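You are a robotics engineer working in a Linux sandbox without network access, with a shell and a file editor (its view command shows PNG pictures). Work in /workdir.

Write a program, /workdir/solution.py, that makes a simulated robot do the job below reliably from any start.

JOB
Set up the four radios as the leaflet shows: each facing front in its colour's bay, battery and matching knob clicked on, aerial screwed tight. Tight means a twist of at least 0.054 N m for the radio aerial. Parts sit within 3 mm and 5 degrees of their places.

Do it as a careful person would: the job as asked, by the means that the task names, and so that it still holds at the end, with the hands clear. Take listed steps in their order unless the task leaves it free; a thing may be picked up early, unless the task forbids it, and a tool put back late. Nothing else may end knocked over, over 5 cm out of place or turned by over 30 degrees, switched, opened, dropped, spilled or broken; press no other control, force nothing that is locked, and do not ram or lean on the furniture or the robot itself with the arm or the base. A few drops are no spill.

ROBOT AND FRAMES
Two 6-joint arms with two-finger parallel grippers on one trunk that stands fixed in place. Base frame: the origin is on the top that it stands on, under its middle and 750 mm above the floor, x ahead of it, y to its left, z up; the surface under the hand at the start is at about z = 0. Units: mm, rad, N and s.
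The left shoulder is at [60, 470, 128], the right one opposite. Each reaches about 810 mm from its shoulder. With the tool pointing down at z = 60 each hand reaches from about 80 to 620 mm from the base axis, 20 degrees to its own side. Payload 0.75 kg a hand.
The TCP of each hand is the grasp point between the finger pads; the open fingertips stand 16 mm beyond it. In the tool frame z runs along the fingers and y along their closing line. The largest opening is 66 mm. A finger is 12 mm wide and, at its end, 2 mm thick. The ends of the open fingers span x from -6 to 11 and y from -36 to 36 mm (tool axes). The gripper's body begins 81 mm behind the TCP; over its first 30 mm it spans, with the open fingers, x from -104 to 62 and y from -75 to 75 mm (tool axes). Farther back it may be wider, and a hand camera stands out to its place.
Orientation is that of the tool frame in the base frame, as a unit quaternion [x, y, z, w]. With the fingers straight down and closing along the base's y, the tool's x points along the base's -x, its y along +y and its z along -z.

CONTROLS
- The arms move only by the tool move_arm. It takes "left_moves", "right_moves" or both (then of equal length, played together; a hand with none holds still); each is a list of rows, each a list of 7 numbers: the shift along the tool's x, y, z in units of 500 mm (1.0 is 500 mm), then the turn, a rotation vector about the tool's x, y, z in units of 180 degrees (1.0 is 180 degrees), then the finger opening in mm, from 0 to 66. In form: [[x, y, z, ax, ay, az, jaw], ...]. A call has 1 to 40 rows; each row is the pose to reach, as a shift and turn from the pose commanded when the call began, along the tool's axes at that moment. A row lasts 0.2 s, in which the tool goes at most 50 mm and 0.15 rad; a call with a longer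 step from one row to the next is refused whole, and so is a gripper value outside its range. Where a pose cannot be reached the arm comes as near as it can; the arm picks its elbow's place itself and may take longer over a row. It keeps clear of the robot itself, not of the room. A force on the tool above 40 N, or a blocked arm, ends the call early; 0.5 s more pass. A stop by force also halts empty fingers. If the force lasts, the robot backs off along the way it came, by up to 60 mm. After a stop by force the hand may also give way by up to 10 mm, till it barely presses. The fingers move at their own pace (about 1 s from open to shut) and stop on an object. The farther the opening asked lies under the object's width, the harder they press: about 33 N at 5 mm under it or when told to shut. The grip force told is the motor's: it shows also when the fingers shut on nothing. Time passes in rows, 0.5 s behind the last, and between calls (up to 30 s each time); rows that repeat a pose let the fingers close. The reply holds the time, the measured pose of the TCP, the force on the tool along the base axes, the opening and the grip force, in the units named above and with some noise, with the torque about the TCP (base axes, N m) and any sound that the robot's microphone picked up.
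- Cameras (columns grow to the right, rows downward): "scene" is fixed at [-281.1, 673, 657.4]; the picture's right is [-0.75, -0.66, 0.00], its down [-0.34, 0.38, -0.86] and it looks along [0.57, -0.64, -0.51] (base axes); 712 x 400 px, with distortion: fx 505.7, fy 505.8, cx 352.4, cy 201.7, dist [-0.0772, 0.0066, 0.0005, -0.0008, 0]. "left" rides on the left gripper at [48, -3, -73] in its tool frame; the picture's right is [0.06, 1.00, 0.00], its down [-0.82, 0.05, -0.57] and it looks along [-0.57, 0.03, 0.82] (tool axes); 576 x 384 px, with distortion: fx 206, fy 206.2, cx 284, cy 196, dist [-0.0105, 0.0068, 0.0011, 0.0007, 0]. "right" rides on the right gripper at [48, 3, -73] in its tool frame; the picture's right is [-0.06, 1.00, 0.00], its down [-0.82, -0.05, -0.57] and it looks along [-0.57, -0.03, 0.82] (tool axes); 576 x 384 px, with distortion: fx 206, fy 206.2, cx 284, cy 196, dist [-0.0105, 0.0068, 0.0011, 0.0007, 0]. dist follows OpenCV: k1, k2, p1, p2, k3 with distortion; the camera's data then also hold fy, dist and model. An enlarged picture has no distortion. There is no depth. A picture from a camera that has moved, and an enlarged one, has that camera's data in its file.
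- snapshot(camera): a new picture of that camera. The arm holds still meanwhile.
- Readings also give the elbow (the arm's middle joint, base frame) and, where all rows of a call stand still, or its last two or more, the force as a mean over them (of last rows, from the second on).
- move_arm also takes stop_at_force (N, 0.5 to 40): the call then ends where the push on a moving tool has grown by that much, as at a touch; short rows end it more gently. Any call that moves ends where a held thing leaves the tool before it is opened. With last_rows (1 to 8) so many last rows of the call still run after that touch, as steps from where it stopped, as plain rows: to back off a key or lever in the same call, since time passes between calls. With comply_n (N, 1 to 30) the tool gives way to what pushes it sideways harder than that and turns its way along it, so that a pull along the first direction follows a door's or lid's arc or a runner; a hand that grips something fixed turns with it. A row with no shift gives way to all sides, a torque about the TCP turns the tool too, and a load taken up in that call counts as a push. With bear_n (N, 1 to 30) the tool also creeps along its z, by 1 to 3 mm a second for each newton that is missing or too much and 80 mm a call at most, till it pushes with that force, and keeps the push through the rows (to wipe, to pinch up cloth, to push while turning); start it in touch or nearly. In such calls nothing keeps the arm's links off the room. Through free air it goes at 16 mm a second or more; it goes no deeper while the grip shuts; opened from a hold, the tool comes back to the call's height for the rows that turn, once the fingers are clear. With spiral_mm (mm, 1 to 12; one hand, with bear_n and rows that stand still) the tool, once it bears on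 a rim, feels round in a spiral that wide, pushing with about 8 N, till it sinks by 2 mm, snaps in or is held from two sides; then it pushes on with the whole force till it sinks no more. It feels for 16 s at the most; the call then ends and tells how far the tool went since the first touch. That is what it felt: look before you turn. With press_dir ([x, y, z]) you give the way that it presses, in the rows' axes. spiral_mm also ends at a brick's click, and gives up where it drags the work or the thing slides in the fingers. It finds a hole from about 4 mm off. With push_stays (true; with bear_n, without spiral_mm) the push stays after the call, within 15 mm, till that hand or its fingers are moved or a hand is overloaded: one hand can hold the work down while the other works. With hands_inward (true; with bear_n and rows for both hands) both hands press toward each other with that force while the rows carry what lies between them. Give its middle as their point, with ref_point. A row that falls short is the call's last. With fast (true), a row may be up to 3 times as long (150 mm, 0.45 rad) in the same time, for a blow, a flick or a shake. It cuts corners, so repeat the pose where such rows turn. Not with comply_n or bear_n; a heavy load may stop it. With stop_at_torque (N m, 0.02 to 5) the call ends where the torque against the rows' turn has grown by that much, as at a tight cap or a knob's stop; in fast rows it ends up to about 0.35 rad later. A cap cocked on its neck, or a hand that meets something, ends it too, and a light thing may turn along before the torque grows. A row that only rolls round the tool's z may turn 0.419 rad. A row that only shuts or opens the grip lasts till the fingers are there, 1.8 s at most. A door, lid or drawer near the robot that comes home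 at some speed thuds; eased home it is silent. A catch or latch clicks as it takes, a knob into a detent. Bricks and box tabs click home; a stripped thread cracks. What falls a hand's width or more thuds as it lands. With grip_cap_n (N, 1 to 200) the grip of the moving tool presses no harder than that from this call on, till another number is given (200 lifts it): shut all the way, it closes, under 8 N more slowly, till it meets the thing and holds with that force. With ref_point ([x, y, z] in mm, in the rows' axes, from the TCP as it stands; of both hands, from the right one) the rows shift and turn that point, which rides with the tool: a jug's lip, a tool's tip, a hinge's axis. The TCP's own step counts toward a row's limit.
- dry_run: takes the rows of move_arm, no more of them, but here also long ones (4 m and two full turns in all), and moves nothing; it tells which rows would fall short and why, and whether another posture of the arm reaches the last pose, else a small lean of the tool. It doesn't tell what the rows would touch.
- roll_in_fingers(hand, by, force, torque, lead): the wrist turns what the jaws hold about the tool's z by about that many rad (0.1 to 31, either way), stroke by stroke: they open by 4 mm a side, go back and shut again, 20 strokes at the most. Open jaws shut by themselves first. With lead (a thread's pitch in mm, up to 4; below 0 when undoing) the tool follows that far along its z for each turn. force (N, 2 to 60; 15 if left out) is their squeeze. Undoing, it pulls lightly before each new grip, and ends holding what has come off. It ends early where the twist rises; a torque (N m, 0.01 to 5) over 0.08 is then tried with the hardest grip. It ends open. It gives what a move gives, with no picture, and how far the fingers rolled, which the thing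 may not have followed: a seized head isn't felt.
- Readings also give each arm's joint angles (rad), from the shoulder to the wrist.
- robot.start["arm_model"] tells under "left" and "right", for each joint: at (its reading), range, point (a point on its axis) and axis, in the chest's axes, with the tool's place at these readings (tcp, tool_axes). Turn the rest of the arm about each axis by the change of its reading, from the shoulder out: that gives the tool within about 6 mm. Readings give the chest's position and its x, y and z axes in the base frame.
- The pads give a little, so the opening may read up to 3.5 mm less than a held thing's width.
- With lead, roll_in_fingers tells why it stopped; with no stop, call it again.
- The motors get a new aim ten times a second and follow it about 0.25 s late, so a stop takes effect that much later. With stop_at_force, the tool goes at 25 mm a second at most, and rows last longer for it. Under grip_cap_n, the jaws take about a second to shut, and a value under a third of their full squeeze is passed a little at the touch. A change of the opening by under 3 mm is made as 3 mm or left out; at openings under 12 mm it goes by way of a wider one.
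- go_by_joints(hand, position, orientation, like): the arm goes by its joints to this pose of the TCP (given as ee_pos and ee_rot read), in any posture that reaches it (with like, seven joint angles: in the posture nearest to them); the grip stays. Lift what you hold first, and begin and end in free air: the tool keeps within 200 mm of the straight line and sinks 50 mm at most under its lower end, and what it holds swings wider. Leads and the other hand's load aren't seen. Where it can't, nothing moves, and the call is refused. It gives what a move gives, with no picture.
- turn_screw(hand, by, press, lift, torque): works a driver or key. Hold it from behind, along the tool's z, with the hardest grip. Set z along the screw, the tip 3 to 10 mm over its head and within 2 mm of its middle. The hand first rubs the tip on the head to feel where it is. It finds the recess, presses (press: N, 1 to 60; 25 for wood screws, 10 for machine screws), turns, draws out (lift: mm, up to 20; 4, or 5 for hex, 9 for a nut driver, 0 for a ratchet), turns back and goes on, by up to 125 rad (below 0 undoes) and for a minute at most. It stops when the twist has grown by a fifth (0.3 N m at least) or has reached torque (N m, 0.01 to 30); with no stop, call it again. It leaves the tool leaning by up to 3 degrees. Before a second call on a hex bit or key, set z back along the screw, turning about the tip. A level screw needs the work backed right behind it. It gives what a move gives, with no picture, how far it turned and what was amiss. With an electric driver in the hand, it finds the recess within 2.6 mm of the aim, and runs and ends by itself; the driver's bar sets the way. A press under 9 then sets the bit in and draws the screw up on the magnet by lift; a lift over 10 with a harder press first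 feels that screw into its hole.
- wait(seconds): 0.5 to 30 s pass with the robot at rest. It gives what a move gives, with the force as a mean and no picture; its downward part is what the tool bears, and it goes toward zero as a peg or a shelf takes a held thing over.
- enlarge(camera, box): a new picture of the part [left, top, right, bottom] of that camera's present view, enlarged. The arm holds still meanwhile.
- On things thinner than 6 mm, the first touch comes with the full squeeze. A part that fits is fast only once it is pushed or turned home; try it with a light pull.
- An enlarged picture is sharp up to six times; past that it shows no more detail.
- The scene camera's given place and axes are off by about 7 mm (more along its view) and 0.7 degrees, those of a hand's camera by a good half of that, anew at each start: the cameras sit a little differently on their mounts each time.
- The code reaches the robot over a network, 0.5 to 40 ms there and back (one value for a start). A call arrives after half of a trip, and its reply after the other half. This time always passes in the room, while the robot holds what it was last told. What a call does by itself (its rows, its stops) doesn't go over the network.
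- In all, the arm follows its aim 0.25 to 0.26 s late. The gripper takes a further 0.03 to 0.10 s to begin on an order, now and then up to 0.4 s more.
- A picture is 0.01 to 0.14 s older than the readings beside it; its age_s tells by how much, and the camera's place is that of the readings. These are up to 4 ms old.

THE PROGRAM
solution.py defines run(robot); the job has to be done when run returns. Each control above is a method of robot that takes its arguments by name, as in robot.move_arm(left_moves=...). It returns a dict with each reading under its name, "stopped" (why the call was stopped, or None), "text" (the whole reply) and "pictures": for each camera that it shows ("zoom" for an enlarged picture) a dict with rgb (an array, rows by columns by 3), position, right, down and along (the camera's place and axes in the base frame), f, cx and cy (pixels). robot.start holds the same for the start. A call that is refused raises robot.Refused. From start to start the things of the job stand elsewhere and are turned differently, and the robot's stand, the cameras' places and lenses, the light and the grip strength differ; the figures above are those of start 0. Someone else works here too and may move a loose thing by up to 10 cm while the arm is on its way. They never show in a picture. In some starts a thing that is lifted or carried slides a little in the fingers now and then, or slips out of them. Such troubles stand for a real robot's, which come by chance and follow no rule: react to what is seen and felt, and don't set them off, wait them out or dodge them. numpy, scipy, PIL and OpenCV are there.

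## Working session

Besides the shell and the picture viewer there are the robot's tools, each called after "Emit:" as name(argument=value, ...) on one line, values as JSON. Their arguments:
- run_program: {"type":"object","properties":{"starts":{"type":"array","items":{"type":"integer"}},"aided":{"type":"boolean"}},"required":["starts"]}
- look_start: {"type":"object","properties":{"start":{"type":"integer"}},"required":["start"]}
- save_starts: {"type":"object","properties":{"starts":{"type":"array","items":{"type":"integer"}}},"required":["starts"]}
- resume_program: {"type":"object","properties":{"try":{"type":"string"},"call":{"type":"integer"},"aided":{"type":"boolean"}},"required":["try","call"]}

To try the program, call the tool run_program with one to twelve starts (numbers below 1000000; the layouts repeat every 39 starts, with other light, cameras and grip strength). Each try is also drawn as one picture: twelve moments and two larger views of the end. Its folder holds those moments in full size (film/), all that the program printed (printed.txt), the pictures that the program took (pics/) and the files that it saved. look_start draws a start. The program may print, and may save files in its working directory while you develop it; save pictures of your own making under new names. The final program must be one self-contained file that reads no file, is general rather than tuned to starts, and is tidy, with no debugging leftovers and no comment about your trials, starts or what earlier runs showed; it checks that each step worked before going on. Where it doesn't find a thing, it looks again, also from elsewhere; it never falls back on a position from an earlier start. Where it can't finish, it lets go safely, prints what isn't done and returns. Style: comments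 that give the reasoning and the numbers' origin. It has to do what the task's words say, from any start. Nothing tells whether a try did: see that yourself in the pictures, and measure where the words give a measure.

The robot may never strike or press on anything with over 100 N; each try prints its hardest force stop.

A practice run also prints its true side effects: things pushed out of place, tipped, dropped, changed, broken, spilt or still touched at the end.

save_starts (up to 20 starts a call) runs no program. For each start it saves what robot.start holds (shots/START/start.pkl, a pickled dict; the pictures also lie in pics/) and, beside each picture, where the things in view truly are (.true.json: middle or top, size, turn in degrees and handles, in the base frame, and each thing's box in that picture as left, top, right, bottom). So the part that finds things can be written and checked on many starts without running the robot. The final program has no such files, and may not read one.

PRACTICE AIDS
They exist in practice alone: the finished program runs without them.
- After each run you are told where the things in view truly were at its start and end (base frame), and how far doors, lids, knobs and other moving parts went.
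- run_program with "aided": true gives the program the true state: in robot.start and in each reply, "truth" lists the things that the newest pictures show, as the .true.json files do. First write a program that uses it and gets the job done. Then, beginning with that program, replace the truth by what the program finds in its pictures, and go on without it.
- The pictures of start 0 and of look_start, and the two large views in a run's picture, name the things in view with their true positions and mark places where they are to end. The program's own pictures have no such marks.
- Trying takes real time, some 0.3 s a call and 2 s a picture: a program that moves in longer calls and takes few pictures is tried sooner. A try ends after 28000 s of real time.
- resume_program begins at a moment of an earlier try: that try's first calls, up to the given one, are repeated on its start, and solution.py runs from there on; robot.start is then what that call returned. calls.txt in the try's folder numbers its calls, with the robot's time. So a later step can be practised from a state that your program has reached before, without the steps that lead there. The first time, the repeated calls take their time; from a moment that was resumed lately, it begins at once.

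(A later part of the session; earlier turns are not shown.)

Emit:
run_program(starts=[12,13,14,15,16,17,18,19], aided=true)

```text
start 12: the program ran to its end; ended at 1161 s after 842 calls; force stops 0; side effects: none; picture: runs/027_start12/film.png
truly, at the start (base frame, mm): radio charger middle [238.0, 22.0, 17.0], turned 180.0 degrees; red crew radio middle [354.0, -366.0, 63.0], turned -91.0 degrees; yellow crew radio middle [367.0, 372.0, 63.0], turned -90.0 degrees; green crew radio middle [355.0, -246.0, 63.0], turned -91.0 degrees; blue crew radio middle [377.0, 242.0, 63.0], turned 7.0 degrees; radio battery middle [283.0, -365.0, 55.0], turned -91.0 degrees; red channel knob middle [208.0, 333.0, 18.0], turned 116.0 degrees; radio aerial middle [210.0, -336.0, 40.0], turned -91.0 degrees; radio battery middle [297.0, 372.0, 55.0], turned -90.0 degrees; yellow channel knob middle [223.0, 224.0, 18.0], turned -90.0 degrees; radio aerial middle [223.0, 400.0, 40.0], turned -90.0 degrees; radio battery middle [285.0, -245.0, 55.0], turned -91.0 degrees; green channel knob middle [215.0, -373.0, 18.0], turned 149.0 degrees; radio aerial middle [212.0, -216.0, 40.0], turned -91.0 degrees; radio battery middle [297.0, 252.0, 55.0], turned -90.0 degrees; radio aerial middle [223.0, 280.0, 40.0], turned -90.0 degrees
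truly, at the end (base frame, mm): radio charger middle [239.0, 26.0, 17.0], turned -179.0 degrees; red crew radio middle [356.0, 15.0, 66.0], turned -178.0 degrees; yellow crew radio middle [278.0, 13.0, 66.0], turned -178.0 degrees; green crew radio middle [200.0, 11.0, 66.0], turned -178.0 degrees; blue crew radio middle [122.0, 9.0, 66.0], turned -178.0 degrees; radio battery middle [123.0, -2.0, 64.0], turned -178.0 degrees; red channel knob middle [342.0, 23.0, 119.0], turned 88.0 degrees; radio aerial middle [134.0, 18.0, 141.0], turned 161.0 degrees; radio battery middle [357.0, 3.0, 64.0], turned -178.0 degrees; yellow channel knob middle [264.0, 21.0, 119.0], turned -118.0 degrees; radio aerial middle [368.0, 24.0, 141.0], turned -145.0 degrees; radio battery middle [200.0, -1.0, 64.0], turned -178.0 degrees; green channel knob middle [186.0, 19.0, 119.0], turned -1.0 degrees; radio aerial middle [290.0, 22.0, 141.0], turned 129.0 degrees; radio battery middle [279.0, 1.0, 64.0], turned -177.0 degrees; blue channel knob middle [108.0, 17.0, 119.0], turned 162.0 degrees

start 13: the program ran to its end; ended at 1204 s after 958 calls; force stops 0; side effects: none; picture: runs/027_start13/film.png
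truly, at the start (base frame, mm): radio charger middle [237.0, 70.0, 17.0], turned 27.0 degrees; red crew radio middle [332.0, -302.0, 63.0], turned 120.0 degrees; yellow crew radio middle [383.0, 412.0, 63.0], turned -153.0 degrees; green crew radio middle [337.0, -202.0, 63.0], turned -93.0 degrees; blue crew radio middle [383.0, 320.0, 63.0], turned -33.0 degrees; radio battery middle [261.0, -318.0, 55.0], turned -93.0 degrees; red channel knob middle [209.0, 377.0, 18.0], turned -55.0 degrees; radio aerial middle [189.0, -286.0, 40.0], turned -93.0 degrees; radio battery middle [297.0, 422.0, 55.0], turned -90.0 degrees; yellow channel knob middle [223.0, 274.0, 18.0], turned -90.0 degrees; radio aerial middle [223.0, 450.0, 40.0], turned -90.0 degrees; radio battery middle [267.0, -198.0, 55.0], turned -93.0 degrees; green channel knob middle [177.0, -321.0, 18.0], turned -153.0 degrees; radio aerial middle [195.0, -167.0, 40.0], turned -93.0 degrees; radio battery middle [297.0, 302.0, 55.0], turned -90.0 degrees; blue channel knob middle [192.0, -223.0, 18.0], turned -93.0 degrees
truly, at the end (base frame, mm): radio charger middle [237.0, 70.0, 17.0], turned 27.0 degrees; red crew radio middle [126.0, 30.0, 66.0], turned 27.0 degrees; yellow crew radio middle [196.0, 65.0, 66.0], turned 28.0 degrees; green crew radio middle [265.0, 100.0, 66.0], turned 27.0 degrees; blue crew radio middle [335.0, 135.0, 66.0], turned 28.0 degrees; radio battery middle [190.0, 75.0, 64.0], turned 27.0 degrees; red channel knob middle [142.0, 28.0, 119.0], turned 113.0 degrees; radio aerial middle [189.0, 51.0, 141.0], turned -32.0 degrees; radio battery middle [260.0, 110.0, 64.0], turned 27.0 degrees; yellow channel knob middle [212.0, 63.0, 119.0], turned 53.0 degrees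; radio aerial middle [258.0, 86.0, 141.0], turned 16.0 degrees; radio battery middle [121.0, 40.0, 64.0], turned 27.0 degrees; green channel knob middle [281.0, 98.0, 119.0], turned -25.0 degrees; radio aerial middle [119.0, 16.0, 141.0], turned -29.0 degrees; radio battery middle [330.0, 145.0, 64.0], turned 28.0 degrees; blue channel knob middle [351.0, 133.0, 119.0], turned 55.0 degrees

start 14: the program ran to its end; ended at 1241 s after 915 calls; force stops 0; side effects: none; picture: runs/027_start14/film.png
truly, at the start (base frame, mm): radio charger middle [249.0, -10.0, 17.0], turned 161.0 degrees; red crew radio middle [364.0, -373.0, 63.0], turned -92.0 degrees; yellow crew radio middle [367.0, 372.0, 63.0], turned -90.0 degrees; green crew radio middle [368.0, -253.0, 63.0], turned -92.0 degrees; blue crew radio middle [367.0, 252.0, 63.0], turned -90.0 degrees; radio battery middle [294.0, -371.0, 55.0], turned -92.0 degrees; red channel knob middle [223.0, 344.0, 18.0], turned -90.0 degrees; radio aerial middle [221.0, -341.0, 40.0], turned -92.0 degrees; radio battery middle [297.0, 372.0, 55.0], turned -90.0 degrees; radio aerial middle [223.0, 400.0, 40.0], turned -90.0 degrees; radio battery middle [297.0, -251.0, 55.0], turned -92.0 degrees; radio aerial middle [224.0, -221.0, 40.0], turned -92.0 degrees; radio battery middle [297.0, 252.0, 55.0], turned -90.0 degrees; crew radio leaflet middle [534.0, 4.0, 133.0], turned -90.0 degrees; crew radio parts board middle [294.0, -311.0, 12.0], turned -92.0 degrees; crew radio parts board middle [295.0, 312.0, 12.0], turned -90.0 degrees
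truly, at the end (base frame, mm): radio charger middle [249.0, -11.0, 17.0], turned 161.0 degrees; red crew radio middle [355.0, -61.0, 66.0], turned 162.0 degrees; yellow crew radio middle [282.0, -37.0, 66.0], turned 161.0 degrees; green crew radio middle [208.0, -11.0, 66.0], turned 162.0 degrees; blue crew radio middle [133.0, 14.0, 66.0], turned 162.0 degrees; radio battery middle [278.0, -48.0, 64.0], turned 161.0 degrees; red channel knob middle [345.0, -49.0, 119.0], turned 141.0 degrees; radio aerial middle [296.0, -32.0, 141.0], turned 141.0 degrees; radio battery middle [204.0, -22.0, 64.0], turned 162.0 degrees; yellow channel knob middle [272.0, -24.0, 119.0], turned -138.0 degrees; radio aerial middle [148.0, 18.0, 141.0], turned -162.0 degrees; radio battery middle [351.0, -72.0, 64.0], turned 162.0 degrees; green channel knob middle [197.0, 1.0, 119.0], turned 137.0 degrees; radio aerial middle [370.0, -57.0, 141.0], turned 106.0 degrees; radio battery middle [130.0, 3.0, 64.0], turned 162.0 degrees; blue channel knob middle [123.0, 26.0, 119.0], turned 48.0 degrees

start 15: the program ran to its end; ended at 1224 s after 918 calls; force stops 0; side effects: none; picture: runs/027_start15/film.png
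truly, at the start (base frame, mm): radio charger middle [203.0, -6.0, 17.0], turned 126.0 degrees; red crew radio middle [367.0, -372.0, 63.0], turned -90.0 degrees; yellow crew radio middle [352.0, 367.0, 63.0], turned -91.0 degrees; green crew radio middle [352.0, -271.0, 63.0], turned -116.0 degrees; blue crew radio middle [349.0, 247.0, 63.0], turned -91.0 degrees; radio battery middle [297.0, -372.0, 55.0], turned -90.0 degrees; radio aerial middle [223.0, -344.0, 40.0], turned -90.0 degrees; radio battery middle [282.0, 369.0, 55.0], turned -91.0 degrees; yellow channel knob middle [205.0, 223.0, 18.0], turned -91.0 degrees; radio aerial middle [209.0, 399.0, 40.0], turned -91.0 degrees; radio battery middle [297.0, -252.0, 55.0], turned -90.0 degrees; green channel knob middle [239.0, -409.0, 18.0], turned 84.0 degrees; radio aerial middle [223.0, -224.0, 40.0], turned -90.0 degrees; radio battery middle [279.0, 249.0, 55.0], turned -91.0 degrees; radio aerial middle [206.0, 279.0, 40.0], turned -91.0 degrees; crew radio leaflet middle [531.0, -6.0, 133.0], turned -91.0 degrees
truly, at the end (base frame, mm): radio charger middle [203.0, -6.0, 17.0], turned 126.0 degrees; red crew radio middle [261.0, -109.0, 66.0], turned 127.0 degrees; yellow crew radio middle [214.0, -45.0, 66.0], turned 126.0 degrees; green crew radio middle [169.0, 18.0, 66.0], turned 127.0 degrees; blue crew radio middle [123.0, 81.0, 66.0], turned 127.0 degrees; radio battery middle [205.0, -52.0, 64.0], turned 126.0 degrees; red channel knob middle [260.0, -92.0, 119.0], turned 50.0 degrees; radio aerial middle [229.0, -50.0, 141.0], turned 86.0 degrees; radio battery middle [114.0, 74.0, 64.0], turned 127.0 degrees; yellow channel knob middle [214.0, -29.0, 119.0], turned -174.0 degrees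; radio aerial middle [184.0, 13.0, 141.0], turned 160.0 degrees; radio battery middle [252.0, -115.0, 64.0], turned 127.0 degrees; green channel knob middle [168.0, 34.0, 119.0], turned -76.0 degrees; radio aerial middle [275.0, -113.0, 141.0], turned 73.0 degrees; radio battery middle [160.0, 11.0, 64.0], turned 127.0 degrees; blue channel knob middle [122.0, 97.0, 119.0], turned -124.0 degrees

start 16: the program ran to its end; ended at 1097 s after 885 calls; force stops 0; side effects: none; picture: runs/027_start16/film.png
truly, at the start (base frame, mm): radio charger middle [293.0, -9.0, 17.0], turned -93.0 degrees; red crew radio middle [367.0, -372.0, 63.0], turned -90.0 degrees; yellow crew radio middle [367.0, 372.0, 63.0], turned -90.0 degrees; green crew radio middle [367.0, -252.0, 63.0], turned -90.0 degrees; blue crew radio middle [367.0, 252.0, 63.0], turned -90.0 degrees; radio battery middle [297.0, -372.0, 55.0], turned -90.0 degrees; red channel knob middle [223.0, 344.0, 18.0], turned -90.0 degrees; radio aerial middle [223.0, -344.0, 40.0], turned -90.0 degrees; radio battery middle [297.0, 372.0, 55.0], turned -90.0 degrees; yellow channel knob middle [223.0, 224.0, 18.0], turned -90.0 degrees; radio aerial middle [223.0, 400.0, 40.0], turned -90.0 degrees; radio battery middle [297.0, -252.0, 55.0], turned -90.0 degrees; green channel knob middle [223.0, -400.0, 18.0], turned -90.0 degrees; radio aerial middle [223.0, -224.0, 40.0], turned -90.0 degrees; radio battery middle [297.0, 252.0, 55.0], turned -90.0 degrees; blue channel knob middle [223.0, -280.0, 18.0], turned -90.0 degrees
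truly, at the end (base frame, mm): radio charger middle [293.0, -9.0, 17.0], turned -93.0 degrees; red crew radio middle [314.0, 108.0, 66.0], turned -92.0 degrees; yellow crew radio middle [309.0, 30.0, 66.0], turned -92.0 degrees; green crew radio middle [305.0, -48.0, 66.0], turned -92.0 degrees; blue crew radio middle [301.0, -126.0, 66.0], turned -93.0 degrees; radio battery middle [312.0, -127.0, 64.0], turned -93.0 degrees; red channel knob middle [304.0, 94.0, 119.0], turned -46.0 degrees; radio aerial middle [292.0, -113.0, 141.0], turned -133.0 degrees; radio battery middle [325.0, 107.0, 64.0], turned -92.0 degrees; yellow channel knob middle [300.0, 17.0, 119.0], turned 17.0 degrees; radio aerial middle [305.0, 120.0, 141.0], turned -57.0 degrees; radio battery middle [316.0, -49.0, 64.0], turned -92.0 degrees; green channel knob middle [295.0, -62.0, 119.0], turned -137.0 degrees; radio aerial middle [296.0, -36.0, 141.0], turned 152.0 degrees; radio battery middle [321.0, 29.0, 64.0], turned -93.0 degrees; blue channel knob middle [291.0, -139.0, 119.0], turned -137.0 degrees

start 17: the program ran to its end; ended at 1119 s after 859 calls; force stops 0; side effects: none; picture: runs/027_start17/film.png
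truly, at the start (base frame, mm): radio charger middle [245.0, 60.0, 17.0], turned -143.0 degrees; red crew radio middle [322.0, -319.0, 63.0], turned -97.0 degrees; yellow crew radio middle [377.0, 423.0, 63.0], turned -88.0 degrees; green crew radio middle [336.0, -199.0, 63.0], turned -97.0 degrees; blue crew radio middle [381.0, 303.0, 63.0], turned -88.0 degrees; radio battery middle [253.0, -311.0, 55.0], turned -97.0 degrees; red channel knob middle [234.0, 391.0, 18.0], turned -88.0 degrees; radio aerial middle [183.0, -274.0, 40.0], turned -97.0 degrees; radio battery middle [307.0, 421.0, 55.0], turned -88.0 degrees; yellow channel knob middle [250.0, 252.0, 18.0], turned 44.0 degrees; radio aerial middle [232.0, 447.0, 40.0], turned -88.0 degrees; radio battery middle [267.0, -191.0, 55.0], turned -97.0 degrees; radio aerial middle [197.0, -155.0, 40.0], turned -97.0 degrees; radio battery middle [311.0, 301.0, 55.0], turned -88.0 degrees; blue channel knob middle [190.0, -211.0, 18.0], turned -97.0 degrees; radio aerial middle [236.0, 327.0, 40.0], turned -88.0 degrees
truly, at the end (base frame, mm): radio charger middle [245.0, 60.0, 17.0], turned -143.0 degrees; red crew radio middle [348.0, 119.0, 66.0], turned -142.0 degrees; yellow crew radio middle [285.0, 72.0, 66.0], turned -142.0 degrees; green crew radio middle [223.0, 26.0, 66.0], turned -142.0 degrees; blue crew radio middle [160.0, -21.0, 66.0], turned -142.0 degrees; radio battery middle [167.0, -30.0, 64.0], turned -142.0 degrees; red channel knob middle [331.0, 118.0, 119.0], turned -96.0 degrees; radio aerial middle [165.0, -6.0, 141.0], turned 157.0 degrees; radio battery middle [355.0, 110.0, 64.0], turned -142.0 degrees; yellow channel knob middle [269.0, 71.0, 119.0], turned 37.0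 degrees; radio aerial middle [352.0, 134.0, 141.0], turned -135.0 degrees; radio battery middle [230.0, 17.0, 64.0], turned -143.0 degrees; green channel knob middle [207.0, 25.0, 119.0], turned 164.0 degrees; radio aerial middle [227.0, 40.0, 141.0], turned 158.0 degrees; radio battery middle [292.0, 63.0, 64.0], turned -142.0 degrees; blue channel knob middle [144.0, -22.0, 119.0], turned 150.0 degrees

start 18: the program ran to its end; ended at 1294 s after 958 calls; force stops 0; side effects: none; picture: runs/027_start18/film.png
truly, at the start (base frame, mm): radio charger middle [295.0, 8.0, 17.0], turned 76.0 degrees; red crew radio middle [365.0, -386.0, 63.0], turned -39.0 degrees; yellow crew radio middle [367.0, 372.0, 63.0], turned -90.0 degrees; green crew radio middle [368.0, -267.0, 63.0], turned -98.0 degrees; blue crew radio middle [367.0, 252.0, 63.0], turned -90.0 degrees; radio battery middle [297.0, -372.0, 55.0], turned -90.0 degrees; red channel knob middle [223.0, 344.0, 18.0], turned -90.0 degrees; radio aerial middle [223.0, -344.0, 40.0], turned -90.0 degrees; radio battery middle [297.0, 372.0, 55.0], turned -90.0 degrees; yellow channel knob middle [223.0, 224.0, 18.0], turned -90.0 degrees; radio battery middle [297.0, -252.0, 55.0], turned -90.0 degrees; green channel knob middle [220.0, -378.0, 18.0], turned -111.0 degrees; radio aerial middle [223.0, -224.0, 40.0], turned -90.0 degrees; radio battery middle [297.0, 252.0, 55.0], turned -90.0 degrees; blue channel knob middle [223.0, -280.0, 18.0], turned -90.0 degrees; radio aerial middle [223.0, 280.0, 40.0], turned -90.0 degrees
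truly, at the end (base frame, mm): radio charger middle [295.0, 8.0, 17.0], turned 76.0 degrees; red crew radio middle [253.0, -103.0, 66.0], turned 77.0 degrees; yellow crew radio middle [272.0, -27.0, 66.0], turned 75.0 degrees; green crew radio middle [291.0, 49.0, 66.0], turned 77.0 degrees; blue crew radio middle [309.0, 125.0, 66.0], turned 77.0 degrees; radio battery middle [261.0, -24.0, 64.0], turned 75.0 degrees; red channel knob middle [265.0, -91.0, 119.0], turned -148.0 degrees; radio aerial middle [278.0, -41.0, 141.0], turned 52.0 degrees; radio battery middle [280.0, 51.0, 64.0], turned 77.0 degrees; yellow channel knob middle [284.0, -16.0, 119.0], turned -176.0 degrees; radio aerial middle [297.0, 35.0, 141.0], turned 112.0 degrees; radio battery middle [242.0, -100.0, 64.0], turned 77.0 degrees; green channel knob middle [302.0, 60.0, 119.0], turned 158.0 degrees; radio aerial middle [259.0, -117.0, 141.0], turned 65.0 degrees; radio battery middle [298.0, 128.0, 64.0], turned 77.0 degrees; blue channel knob middle [321.0, 136.0, 119.0], turned -149.0 degrees

start 19: the program ran to its end; ended at 792 s after 664 calls; force stops 0; side effects: none; picture: runs/027_start19/film.png
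truly, at the start (base frame, mm): radio charger middle [248.0, -51.0, 17.0], turned -80.0 degrees; red crew radio middle [373.0, -414.0, 63.0], turned -89.0 degrees; yellow crew radio middle [352.0, 310.0, 63.0], turned 148.0 degrees; green crew radio middle [363.0, -289.0, 63.0], turned 26.0 degrees; blue crew radio middle [367.0, 202.0, 63.0], turned -90.0 degrees; radio battery middle [302.0, -415.0, 55.0], turned -89.0 degrees; red channel knob middle [223.0, 294.0, 18.0], turned -90.0 degrees; radio aerial middle [228.0, -388.0, 40.0], turned -89.0 degrees; radio battery middle [297.0, 322.0, 55.0], turned -90.0 degrees; yellow channel knob middle [223.0, 174.0, 18.0], turned -90.0 degrees; radio aerial middle [223.0, 350.0, 40.0], turned -90.0 degrees; radio battery middle [301.0, -295.0, 55.0], turned -89.0 degrees; green channel knob middle [229.0, -444.0, 18.0], turned -89.0 degrees; radio aerial middle [226.0, -268.0, 40.0], turned -89.0 degrees; radio battery middle [297.0, 202.0, 55.0], turned -90.0 degrees; blue channel knob middle [227.0, -324.0, 18.0], turned -89.0 degrees
truly, at the end (base frame, mm): radio charger middle [248.0, -50.0, 17.0], turned -80.0 degrees; red crew radio middle [241.0, 67.0, 66.0], turned -80.0 degrees; yellow crew radio middle [255.0, -10.0, 66.0], turned -80.0 degrees; green crew radio middle [269.0, -87.0, 66.0], turned -80.0 degrees; blue crew radio middle [283.0, -163.0, 66.0], turned -80.0 degrees; radio battery middle [294.0, -161.0, 64.0], turned -79.0 degrees; red channel knob middle [235.0, 52.0, 119.0], turned -36.0 degrees; radio aerial middle [228.0, -388.0, 40.0], turned -89.0 degrees; radio battery middle [253.0, 69.0, 64.0], turned -80.0 degrees; yellow channel knob middle [248.0, -25.0, 119.0], turned -170.0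 degrees; radio aerial middle [223.0, 350.0, 40.0], turned -90.0 degrees; radio battery middle [280.0, -85.0, 64.0], turned -80.0 degrees; green channel knob middle [262.0, -102.0, 119.0], turned -79.0 degrees; radio aerial middle [96.0, -348.0, 7.0], turned -140.0 degrees; radio battery middle [266.0, -8.0, 64.0], turned -80.0 degrees; blue channel knob middle [276.0, -177.0, 119.0], turned -123.0 degrees
<run_path>.Trouble: the aerial was not found again
```

```bash
cd /workdir; ls; ls dev runs | head -100; wc -l src/*.py; python dev/events.py 027 12
```

```text
__pycache__
dev
pics
runs
shots
solution.py
src
start0
dev:
an4.py
build.sh
cal0.py
cal1.py
cal10.py
cal11.py
cal2.py
cal3.py
cal4.py
cal5.py
cal6.py
cal7.py
cal8.py
cal9.py
calx.pkl
cam_true.pkl
e1.py
e2.py
e3.py
e4.py
e5.py
e6.py
events.py
explib.py
geo.pkl
ha.py
ha2.py
hook.py
kin.py
lib.py
mont.py
replay.py
rs.py
show.py
sum.sh
sv.py
t1.py
t10.py
t2.py
t3.py
t4.py
t5.py
t6.py
t7.py
t8.py
t9.py
tr.py
v1.py
vis.py
x1.py
x10.py
x2.py
x3.py
x4.py
x5.py
x6.py
x7.py
x8.py
x9.py

runs:
002_start1
003_start0
004_start0
005_start0
005_start16
005_start7
006_start7
007_start0
007_start16
009_start10
009_start6
010_start6
011_start0
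012_start0
013_start0
014_start0
015_start0
016_start0
017_start0
018_start0
019_start0
020_start0
020_start1
020_start2
020_start3
021_start1
022_start1
023_start0
023_start2
023_start4
023_start5
023_start6
023_start7
024_start2
025_start10
025_start4
025_start5
025_start6
   99 src/a_base.py
  280 src/b_arm.py
  144 src/c_shapes.py
  380 src/d_vision.py
  622 src/e_job.py
 1525 total
== 027_start12 done 16 spirals 11 pushes 8 calls 842
   95 MOVED radio charger [238.  22.  17.] -> [239.  26.  17.] yaw -179.0 tilt 0
   277 SLID radio battery 5 at [114.  -6. 186.] tilt 2
   425 SLID green channel knob 5 at [186.  24. 145.] tilt 1
   491 MOVED red channel knob [208. 333.  18.] -> [259. 307.  18.] yaw 116.0 tilt 0
   492 MOVED red channel knob [259. 307.  18.] -> [268. 302.  18.] yaw 117.0 tilt 0
   501 FOUND AGAIN red knob [287.3 297.1   9. ]
   655 SLID radio aerial 5 at [119.  15. 223.] tilt 2
   810 MOVED green channel knob [186.  20. 120.] -> [186.  16. 120.] yaw -2.0 tilt 2
   811 MOVED green channel knob [186.  16. 120.] -> [186.  14. 124.] yaw -2.0 tilt 3
   811 MOVED green crew radio [200.  11.  66.] -> [200.   8.  70.] yaw -179.0 tilt 3
   811 MOVED radio battery [199.  -3.  64.] -> [200.  -3.  68.] yaw -179.0 tilt 3
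== 027_start13 done 16 spirals 5 pushes 8 calls 958
   282 MOVED red crew radio [127.  30.  66.] -> [126.  29.  70.] yaw 26.0 tilt 1
   801 MOVED yellow channel knob [211.  61. 127.] -> [212.  65. 124.] yaw 52.0 tilt 1
   801 MOVED yellow crew radio [196.  65.  66.] -> [195.  65.  71.] yaw 27.0 tilt 1
== 027_start14 done 16 spirals 5 pushes 8 calls 915
   80 picked False right red radio w 65.8 None
   93 !! move_arm ['heard: thud', 'stopped in row 7 (right hand): the held thing left the tool; the commanded pose is now the measured one']
   93 SLID red crew radio 126 at [ 365. -372.   63.] tilt 0
   109 FOUND AGAIN red radio [ 364.9 -369.     9. ]
   451 MOVED green channel knob [ 220. -397.   18.] -> [ 269. -324.   18.] yaw -65.0 tilt 0
   457 FOUND AGAIN green knob [ 270.3 -320.6    9. ]
   881 MOVED green channel knob [198.   1. 125.] -> [197.  -3. 125.] yaw 136.0 tilt 3
   881 MOVED green crew radio [208. -11.  66.] -> [207. -14.  71.] yaw 161.0 tilt 3
== 027_start15 done 16 spirals 7 pushes 8 calls 918
   72 SLID red crew radio 11 at [ 256. -107.  179.] tilt 0
   520 !! move_arm ['heard: thud', 'stopped in row 8 (left hand): the held thing left the tool; the commanded pose is now the measured one']
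   520 SLID red channel knob 137 at [212. 343.  18.] tilt 0
   529 FOUND AGAIN red knob [214.2 345.2   9. ]
== 027_start16 done 16 spirals 6 pushes 8 calls 885
   71 SLID red crew radio 7 at [145.  44. 188.] tilt 1
== 027_start17 done 16 spirals 10 pushes 8 calls 859
== 027_start18 done 16 spirals 6 pushes 8 calls 958
   597 MOVED red channel knob [179.  48.  17.] -> [209. 100.   9.] yaw -150.0 tilt 0
   608 FOUND AGAIN red knob [221.3  97.6   0. ]
   850 MOVED green channel knob [303.  59. 120.] -> [304.  55. 121.] yaw 157.0 tilt 3
== 027_start19 done 13 spirals 4 pushes 8 calls 664
   183 SLID yellow crew radio 7 at [256.  -8.  91.] tilt 1
   629 !! move_arm ['stopped in row 7 (right hand): the held thing left the tool; the commanded pose is now the measured one']
   629 MOVED radio aerial [ 226. -268.   40.] -> [ 171. -283.   11.] yaw -143.0 tilt 100
   630 MOVED radio aerial [ 171. -283.   11.] -> [  96. -348.    7.] yaw -140.0 tilt 90
   9999 <run_path>.Lost: the aerial is not where it was
   9999 <run_path>.Trouble: the aerial was not found again
```

```bash
cd /workdir; cat src/a_base.py src/b_arm.py
```

```text
"""Sets up four radios in their charger: radios, batteries, knobs, aerials, in the leaflet's order.

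The arms' readings are off by degrees and the fits leave about a millimetre of room, so everything
rests on the hand cameras: models of the parts are fitted to the edges in the pictures, first to
calibrate each arm, then from close by before every grasp and every insertion.
Units are mm, rad and N unless a name or comment says degrees. Poses are 4 x 4 matrices.
"""
import itertools
import math

import cv2
import numpy as np
from scipy.optimize import least_squares, nnls
from scipy.spatial.transform import Rotation

DEG = math.pi / 180
X, Y, Z = np.eye(3)


class Trouble(Exception):
    """A step did not work; the text says which."""


class Lost(Trouble):
    """A part is not where it was thought to be."""

    def __init__(self, part):
        super().__init__(f'the {part} is not where it was')
        self.part = part


# ---------------------------------------------------------------- poses

def pose(rotation=None, position=(0, 0, 0)):
    T = np.eye(4)
    T[:3, 3] = position
    if rotation is not None:
        T[:3, :3] = rotation
    return T


def turn(vector):
    return cv2.Rodrigues(np.asarray(vector, float))[0]


def shift(x=0.0, y=0.0, z=0.0):
    return pose(None, (x, y, z))


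def upright(x, y, z, yaw):
    return pose(turn(Z * yaw), (x, y, z))


def inverse(T):
    return pose(T[:3, :3].T, -T[:3, :3].T @ T[:3, 3])


def apply(T, points):
    return np.asarray(points, float) @ T[:3, :3].T + T[:3, 3]


def from_twist(v):
    return pose(turn(v[3:]), v[:3])


def to_twist(T):
    return np.r_[T[:3, 3], Rotation.from_matrix(T[:3, :3]).as_rotvec()]


def yaw_of(T):
    return math.atan2(T[1, 0], T[0, 0])


def tilt_of(T):
    return math.acos(min(1.0, T[2, 2]))


def unit(v):
    return v / np.maximum(np.linalg.norm(v, axis=-1, keepdims=True), 1e-9)


def wrap(angle):
    return (angle + math.pi) % (2 * math.pi) - math.pi


def axes_pose(axes, position):
    """Pose from three rounded axes, made orthonormal again."""
    u, _, v = np.linalg.svd(np.transpose(axes))
    return pose(u @ v, position)


def camera_pose(picture):
    return axes_pose([picture['right'], picture['down'], picture['along']], picture['position'])


def hand_down(position, yaw):
    """Tool pose with the fingers straight down and the camera on the side that yaw points to."""
    return pose(turn(Z * yaw) @ np.diag([1.0, -1.0, -1.0]), position)


# ---------------------------------------------------------------- one arm

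JOINTS = [0, 1, 3, 4, 5, 6]     # the third of the seven readings is no joint
WRIST = 200.0                   # from the wrist's centre to the TCP (arm model)
STRETCH = 600.0                 # shoulder to wrist: 606 when straight, less a margin
ELBOW_CRANK = 0.197             # the elbow's reading when the arm is straight (arm model)
ROLL_LIMIT = 164 * DEG          # the robot allows the last joint 170 degrees each way
FINGERTIP = 16.0
PAD_X = 2.6                     # the middle of the pads lies this far along the tool's x
# Friction holds a joint until its command leads by about this much. These are three quarters of
# the measured leads, so that making up for them errs on the short side.
PLAY = np.array([0.17, 0.80, 0.50, 0.18, 0.28, 0.20]) * DEG
STIFFNESS = np.array([120, 120, 120, 50, 55, 13]) * 1000.0      # N mm/rad, measured by pushing on the table


class Chain:
    """The nominal kinematics given in robot.start."""

    def __init__(self, start, side):
        model, chest = start['arm_model'][side], np.array(start['chest position'])
        # The left arm is the right one's mirror image; its joints are counted the other way to treat both alike.
        self.sense = np.array([-1, 1, 1, -1, 1, -1]) if side == 'left' else np.ones(6)
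        self.at = self.angles(model['at'])
        self.points = np.array(model['point'])[JOINTS] + chest
        self.axes = unit(np.array(model['axis'])[JOINTS]) * self.sense[:, None]
        self.tool = axes_pose(model['tool_axes'], model['tcp'] + chest)
        self.shoulder = self.points[1]

    def angles(self, readings):
        return np.array(readings)[JOINTS] * self.sense

    def forward(self, q):
        """The tool's pose, and each joint's axis and a point on it."""
        T, axes, points = np.eye(4), [], []
        for axis, point, angle in zip(self.axes, self.points, q - self.at):
            axes.append(T[:3, :3] @ axis)
            points.append(apply(T, point))
            R = turn(axis * angle)
            T = T @ pose(R, point - R @ point)
        return T @ self.tool, np.array(axes), np.array(points)

    def solve(self, goal, q):
        """Joint angles for a pose, by Newton's method from q."""
        for _ in range(40):
            T, axes, points = self.forward(q)
            spin = to_twist(goal @ inverse(T))[3:]
            error = np.r_[goal[:3, 3] - T[:3, 3], WRIST * spin]
            if np.abs(error).max() < 2e-3:
                break
            J = np.r_[np.cross(axes, T[:3, 3] - points).T, WRIST * axes.T]
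            step = np.linalg.solve(J.T @ J + np.eye(6), J.T @ error)
            q = q + step / max(1.0, np.abs(step).max() / 0.4)
        return q

    def overhang(self, q):
        """How far the hand hangs out from the shoulder and elbow (m): their load goes with it."""
        T, axes, points = self.forward(q)
        return np.array([axes[j] @ np.cross(T[:3, 3] - points[j], -Z) if j in (1, 2) else 0.0
                         for j in range(6)]) / 1000


class Arm:
    """Moves one hand to true poses, given a calibration of its readings."""

    # The calibration: joint offsets, shift and turn of the arm's foot, shift and turn of the camera
    # on its mount, sag of shoulder and elbow per metre of overhang. SPREAD is what to expect of each.
    SPREAD = np.r_[[2.5 * DEG] * 6, [6.0] * 3, [0.7 * DEG] * 3, [4.0] * 3, [0.5 * DEG] * 3, [1.5 * DEG] * 2]

    def __init__(self, robot, side):
        self.robot, self.side = robot, side
        self.sign = 1 if side == 'left' else -1
        self.chain = Chain(robot.start, side)
        self.cal = np.zeros(len(self.SPREAD))
        self.clicked = False
        self.take_readings(robot.start)
        self.mount = inverse(self.read) @ camera_pose(robot.start['pictures'][side])
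        self.jaw = 66.0
        self.held = None
        self.white = None           # the table's colour in this camera
        self.mount_misfit = None    # how well a pose of the camera explains the fingers' edges
        self.forget_command()

    def take_readings(self, reply):
        side = self.side
        self.read = pose(Rotation.from_quat(reply[side + '_ee_rot']).as_matrix(), reply[side + '_ee_pos'])
        # The pose is read more finely than the joints, so their angles are worked out from it.
        self.q = self.chain.solve(self.read, self.chain.angles(reply[side + '_joint angles']))
        self.force = np.array(reply[side + '_wrist_force'])
        self.width = reply[side + '_gripper_width']
        self.reply = reply
        self.clicked |= 'snap' in reply['text'] or 'click' in reply['text']

    def forget_command(self):
        """Rows count from the commanded pose, which is never told; after a stop it is near the tool."""
        self.aim, self.aim_q, self.play = self.read.copy(), self.q.copy(), np.zeros(6)

    def offsets(self, q, cal):
        return cal[:6] + np.r_[0, cal[18:20], 0, 0, 0] * self.chain.overhang(q)

    def foot(self, cal):
        return shift(*self.chain.shoulder) @ from_twist(cal[6:12]) @ shift(*-self.chain.shoulder)

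    def tool_at(self, q, cal=None):
        cal = self.cal if cal is None else cal
        return self.foot(cal) @ self.chain.forward(q + self.offsets(q, cal))[0]

    def eye(self, cal=None):
        """The camera's true pose in the tool frame."""
        return self.mount @ from_twist((self.cal if cal is None else cal)[12:18])

    @property
    def tool(self):
        return self.tool_at(self.q)

    def joints_for(self, goal, near=None):
        """Readings at which the tool is truly at goal: near given ones, else elbow up, wrist unwound."""
        if near is None:
            out = goal[:3, 3] - WRIST * goal[:3, 2] - self.chain.shoulder
            bearing = math.atan2(out[1], out[0])
            bend = math.acos(min(np.linalg.norm(out) / 606, 0.995))
            shoulder = math.acos(unit(out)[2]) - bend - ELBOW_CRANK
            elbow = 2 * bend + ELBOW_CRANK
            seed = np.array([bearing, shoulder, elbow, 0.0, math.pi - shoulder - elbow,
                             wrap(bearing - yaw_of(goal) + math.pi)])
        else:
            seed = near + self.offsets(near, self.cal)
        true = self.chain.solve(inverse(self.foot(self.cal)) @ goal, seed)
        q = true - self.offsets(true - self.offsets(true, self.cal), self.cal)
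        if near is None:
            q[5] = wrap(q[5])
        return q

    def stretch(self, goal):
        return np.linalg.norm(apply(goal, -WRIST * Z) - apply(self.foot(self.cal), self.chain.shoulder))

    def roll_at(self, goal):
        """About what the last joint reads at a pose with the fingers down."""
        out = goal[:3, 3] - apply(self.foot(self.cal), self.chain.shoulder)
        return wrap(math.atan2(out[1], out[0]) - yaw_of(goal) + math.pi - self.cal[5])

    def tip(self):
        """The lowest point of the fingers or of what they hold, in the tool frame."""
        if self.held is None:
            return FINGERTIP * Z
        return self.held.in_hand[:3, 3]

    def leaned(self, goal):
        """The pose itself, or, if that is too far out, leaned about its tip just enough to reach it."""
        tip = apply(goal, self.tip())
        axis = unit(np.cross(tip - self.chain.shoulder, Z))
        step = shift(*tip) @ pose(turn(axis * 0.25 * DEG)) @ shift(*-tip)
        for _ in range(200):
            if self.stretch(goal) <= STRETCH:
                break
            goal = step @ goal
        return goal

    def send(self, aims, **options):
        """Plays commanded poses as rows. False if the robot ended the call early."""
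        for first in range(0, len(aims), 40):
            part = aims[first:first + 40]
            twists = [to_twist(inverse(self.aim) @ T) for T in part]
            rows = [[float(v) for v in (*t[:3] / 500, *t[3:] / math.pi, self.jaw)] for t in twists]
            self.take_readings(self.robot.move_arm(**{self.side + '_moves': rows}, **options))
            if self.reply['stopped'] or 'out of reach' in self.reply['text']:
                self.forget_command()
                return False
            self.aim = part[-1]
            self.aim_q = self.chain.solve(self.aim, self.q)
        return True

    def command(self, path):
        """Plays a list of commanded joint angles, in rows of 48 mm and 0.145 rad at most."""
        aims, last = [], self.aim
        for q in path:
            aim = self.chain.forward(q)[0]
            step = to_twist(inverse(last) @ aim)
            count = math.ceil(max(np.linalg.norm(step[:3]) / 48, np.linalg.norm(step[3:]) / 0.145, 0.5))
            aims += [last @ from_twist(step * (k + 1) / count) for k in range(count)]
            last = aim
        return self.send(aims)

    def follow(self, path, least=0.05 * DEG):
        """Leads the joints through a list of readings. A joint that turns back is first taken across
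        its play, or the joints would set off one after the other and the tool would swerve."""
        lead = self.aim_q - self.q - self.play * PLAY
        wanted, commands = self.q.copy(), []
        for q in path:
            moves = np.abs(q - wanted) > least
            self.play = np.where(moves, np.sign(q - wanted), self.play)
            wanted = np.where(moves, q, wanted)
            commands.append(wanted + lead + self.play * PLAY)
        return self.command(commands)

    def move(self, goal, pace=35.0):
        """Straight to a true pose, at pace mm a row, easing in and out."""
        goal, here = self.leaned(goal), self.tool
        end = self.joints_for(goal)
        end[5] = np.clip(end[5], -ROLL_LIMIT - 3 * DEG, ROLL_LIMIT + 3 * DEG)
        way = goal[:3, 3] - here[:3, 3]
        angle = max(abs(end[5] - self.q[5]), np.linalg.norm(to_twist(inverse(here) @ goal)[3:]))
        count = math.ceil(1.3 * max(np.linalg.norm(way) / pace, angle / 0.13, 0.5))
        path, q = [], self.q
        for s in np.arange(1, count) / count:
            s -= 0.5 * math.sin(2 * math.pi * s) / (2 * math.pi)
            T = self.tool_at(self.q + s * (end - self.q))
            q = self.joints_for(self.leaned(pose(T[:3, :3], here[:3, 3] + s * way)), q)
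            path.append(q)
        return self.follow(path + [end])

    def miss(self, goal):
        """What the tip lacks of its place at the tool pose goal: shift and turn along the base axes."""
        here = self.tool
        return np.r_[apply(goal, self.tip()) - apply(here, self.tip()), to_twist(goal @ inverse(here))[3:]]

    def nudge(self, goal):
        """One small step toward goal. A joint goes on in its last direction exactly but turns back
        only roughly, so turning back has to earn its cost."""
        within = np.array([0.45, 0.45, 2.0, 0.6 * DEG, 0.6 * DEG, 0.6 * DEG])    # errors that count alike
        _, axes, points = self.chain.forward(self.q)
        J = np.r_[np.cross(axes, apply(self.read, self.tip()) - points).T, axes.T] / within[:, None]
        error, best = self.miss(goal) / within, None
        for back in itertools.product((False, True), repeat=6):
            signs = np.where(self.play < 0, -1, 1) * np.where(back, -1, 1)
            sizes, rest = nnls(np.r_[J * signs, np.eye(6) / DEG * 0.5], np.r_[error, np.zeros(6)])
            cost = rest ** 2 + np.dot(back, [1, 1, 3, 1, 3, 0.5])
            if best is None or cost < best[0]:
                best = cost, sizes * signs
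        return self.follow([self.q + best[1]], least=0.01 * DEG)

    def glide(self, goal, touch=math.inf):
        """Sinks to goal in steps of 3 mm, steering on the way: joints that keep moving hold a line far
        better than joints that are corrected from rest. Ends early once the tool bears touch N more."""
        height, free = -self.miss(goal)[2], self.force[2]
        for above in np.linspace(height, 0, max(1, round(height / 3)) + 1)[1:]:
            if not self.nudge(self.leaned(shift(z=above) @ goal)) or self.force[2] - free > touch:
                break

    def leads(self, force):
        """By how much the joints' commands have to lead for the tip to push straight down with that force.
        A command that only lay deeper would make the soft joints push outward too."""
        _, axes, points = self.chain.forward(self.q)
        return np.cross(axes, apply(self.read, self.tip()) - points) @ -Z * force / STIFFNESS

    def ease(self):
        """Takes back a push that is left in the command, or the hand would drop when it lets go."""
        if self.force[2] > 4:
            self.command([self.aim_q - self.leads(self.force[2] - 2)])

    def push(self, goal, force):
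        """Pushes down toward goal, harder by steps, until something clicks or bears force N."""
        lead, load, height = self.aim_q - self.q - self.play * PLAY, 0.0, math.inf
        for _ in range(30):
            done = self.clicked     # the click comes a millimetre or two before the end
            before, height = height, -self.miss(goal)[2]
            load += 3.0 if before - height < 1 else 0.0
            q = self.joints_for(self.leaned(shift(z=height - 2) @ goal), self.q)
            if not self.command([q + lead + self.leads(load)]):
                return
            if done or self.force[2] > force or load > 1.5 * force:
                break
        self.play[:] = 0
        self.command([self.q + lead])

    def press(self, force, seconds=2.4, **options):
        """Creeps along the tool's z until it pushes with that force."""
        self.send([self.aim] * round(seconds / 0.2), bear_n=force, **options)
        self.forget_command()

    def roll(self, angle, step=0.4, **options):
        """Turns the last joint alone, by step a row, so that the hand keeps its place. Gives how far it got."""
        before, count = self.q[5], math.ceil(abs(angle) / step)
        self.play[5] = np.sign(angle)
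        self.send([self.aim @ pose(turn(Z * angle * (k + 1) / count)) for k in range(count)], **options)
        return self.q[5] - before

    def grip(self, opening):
        self.jaw = float(opening)
        self.send([self.aim] * 2)
```

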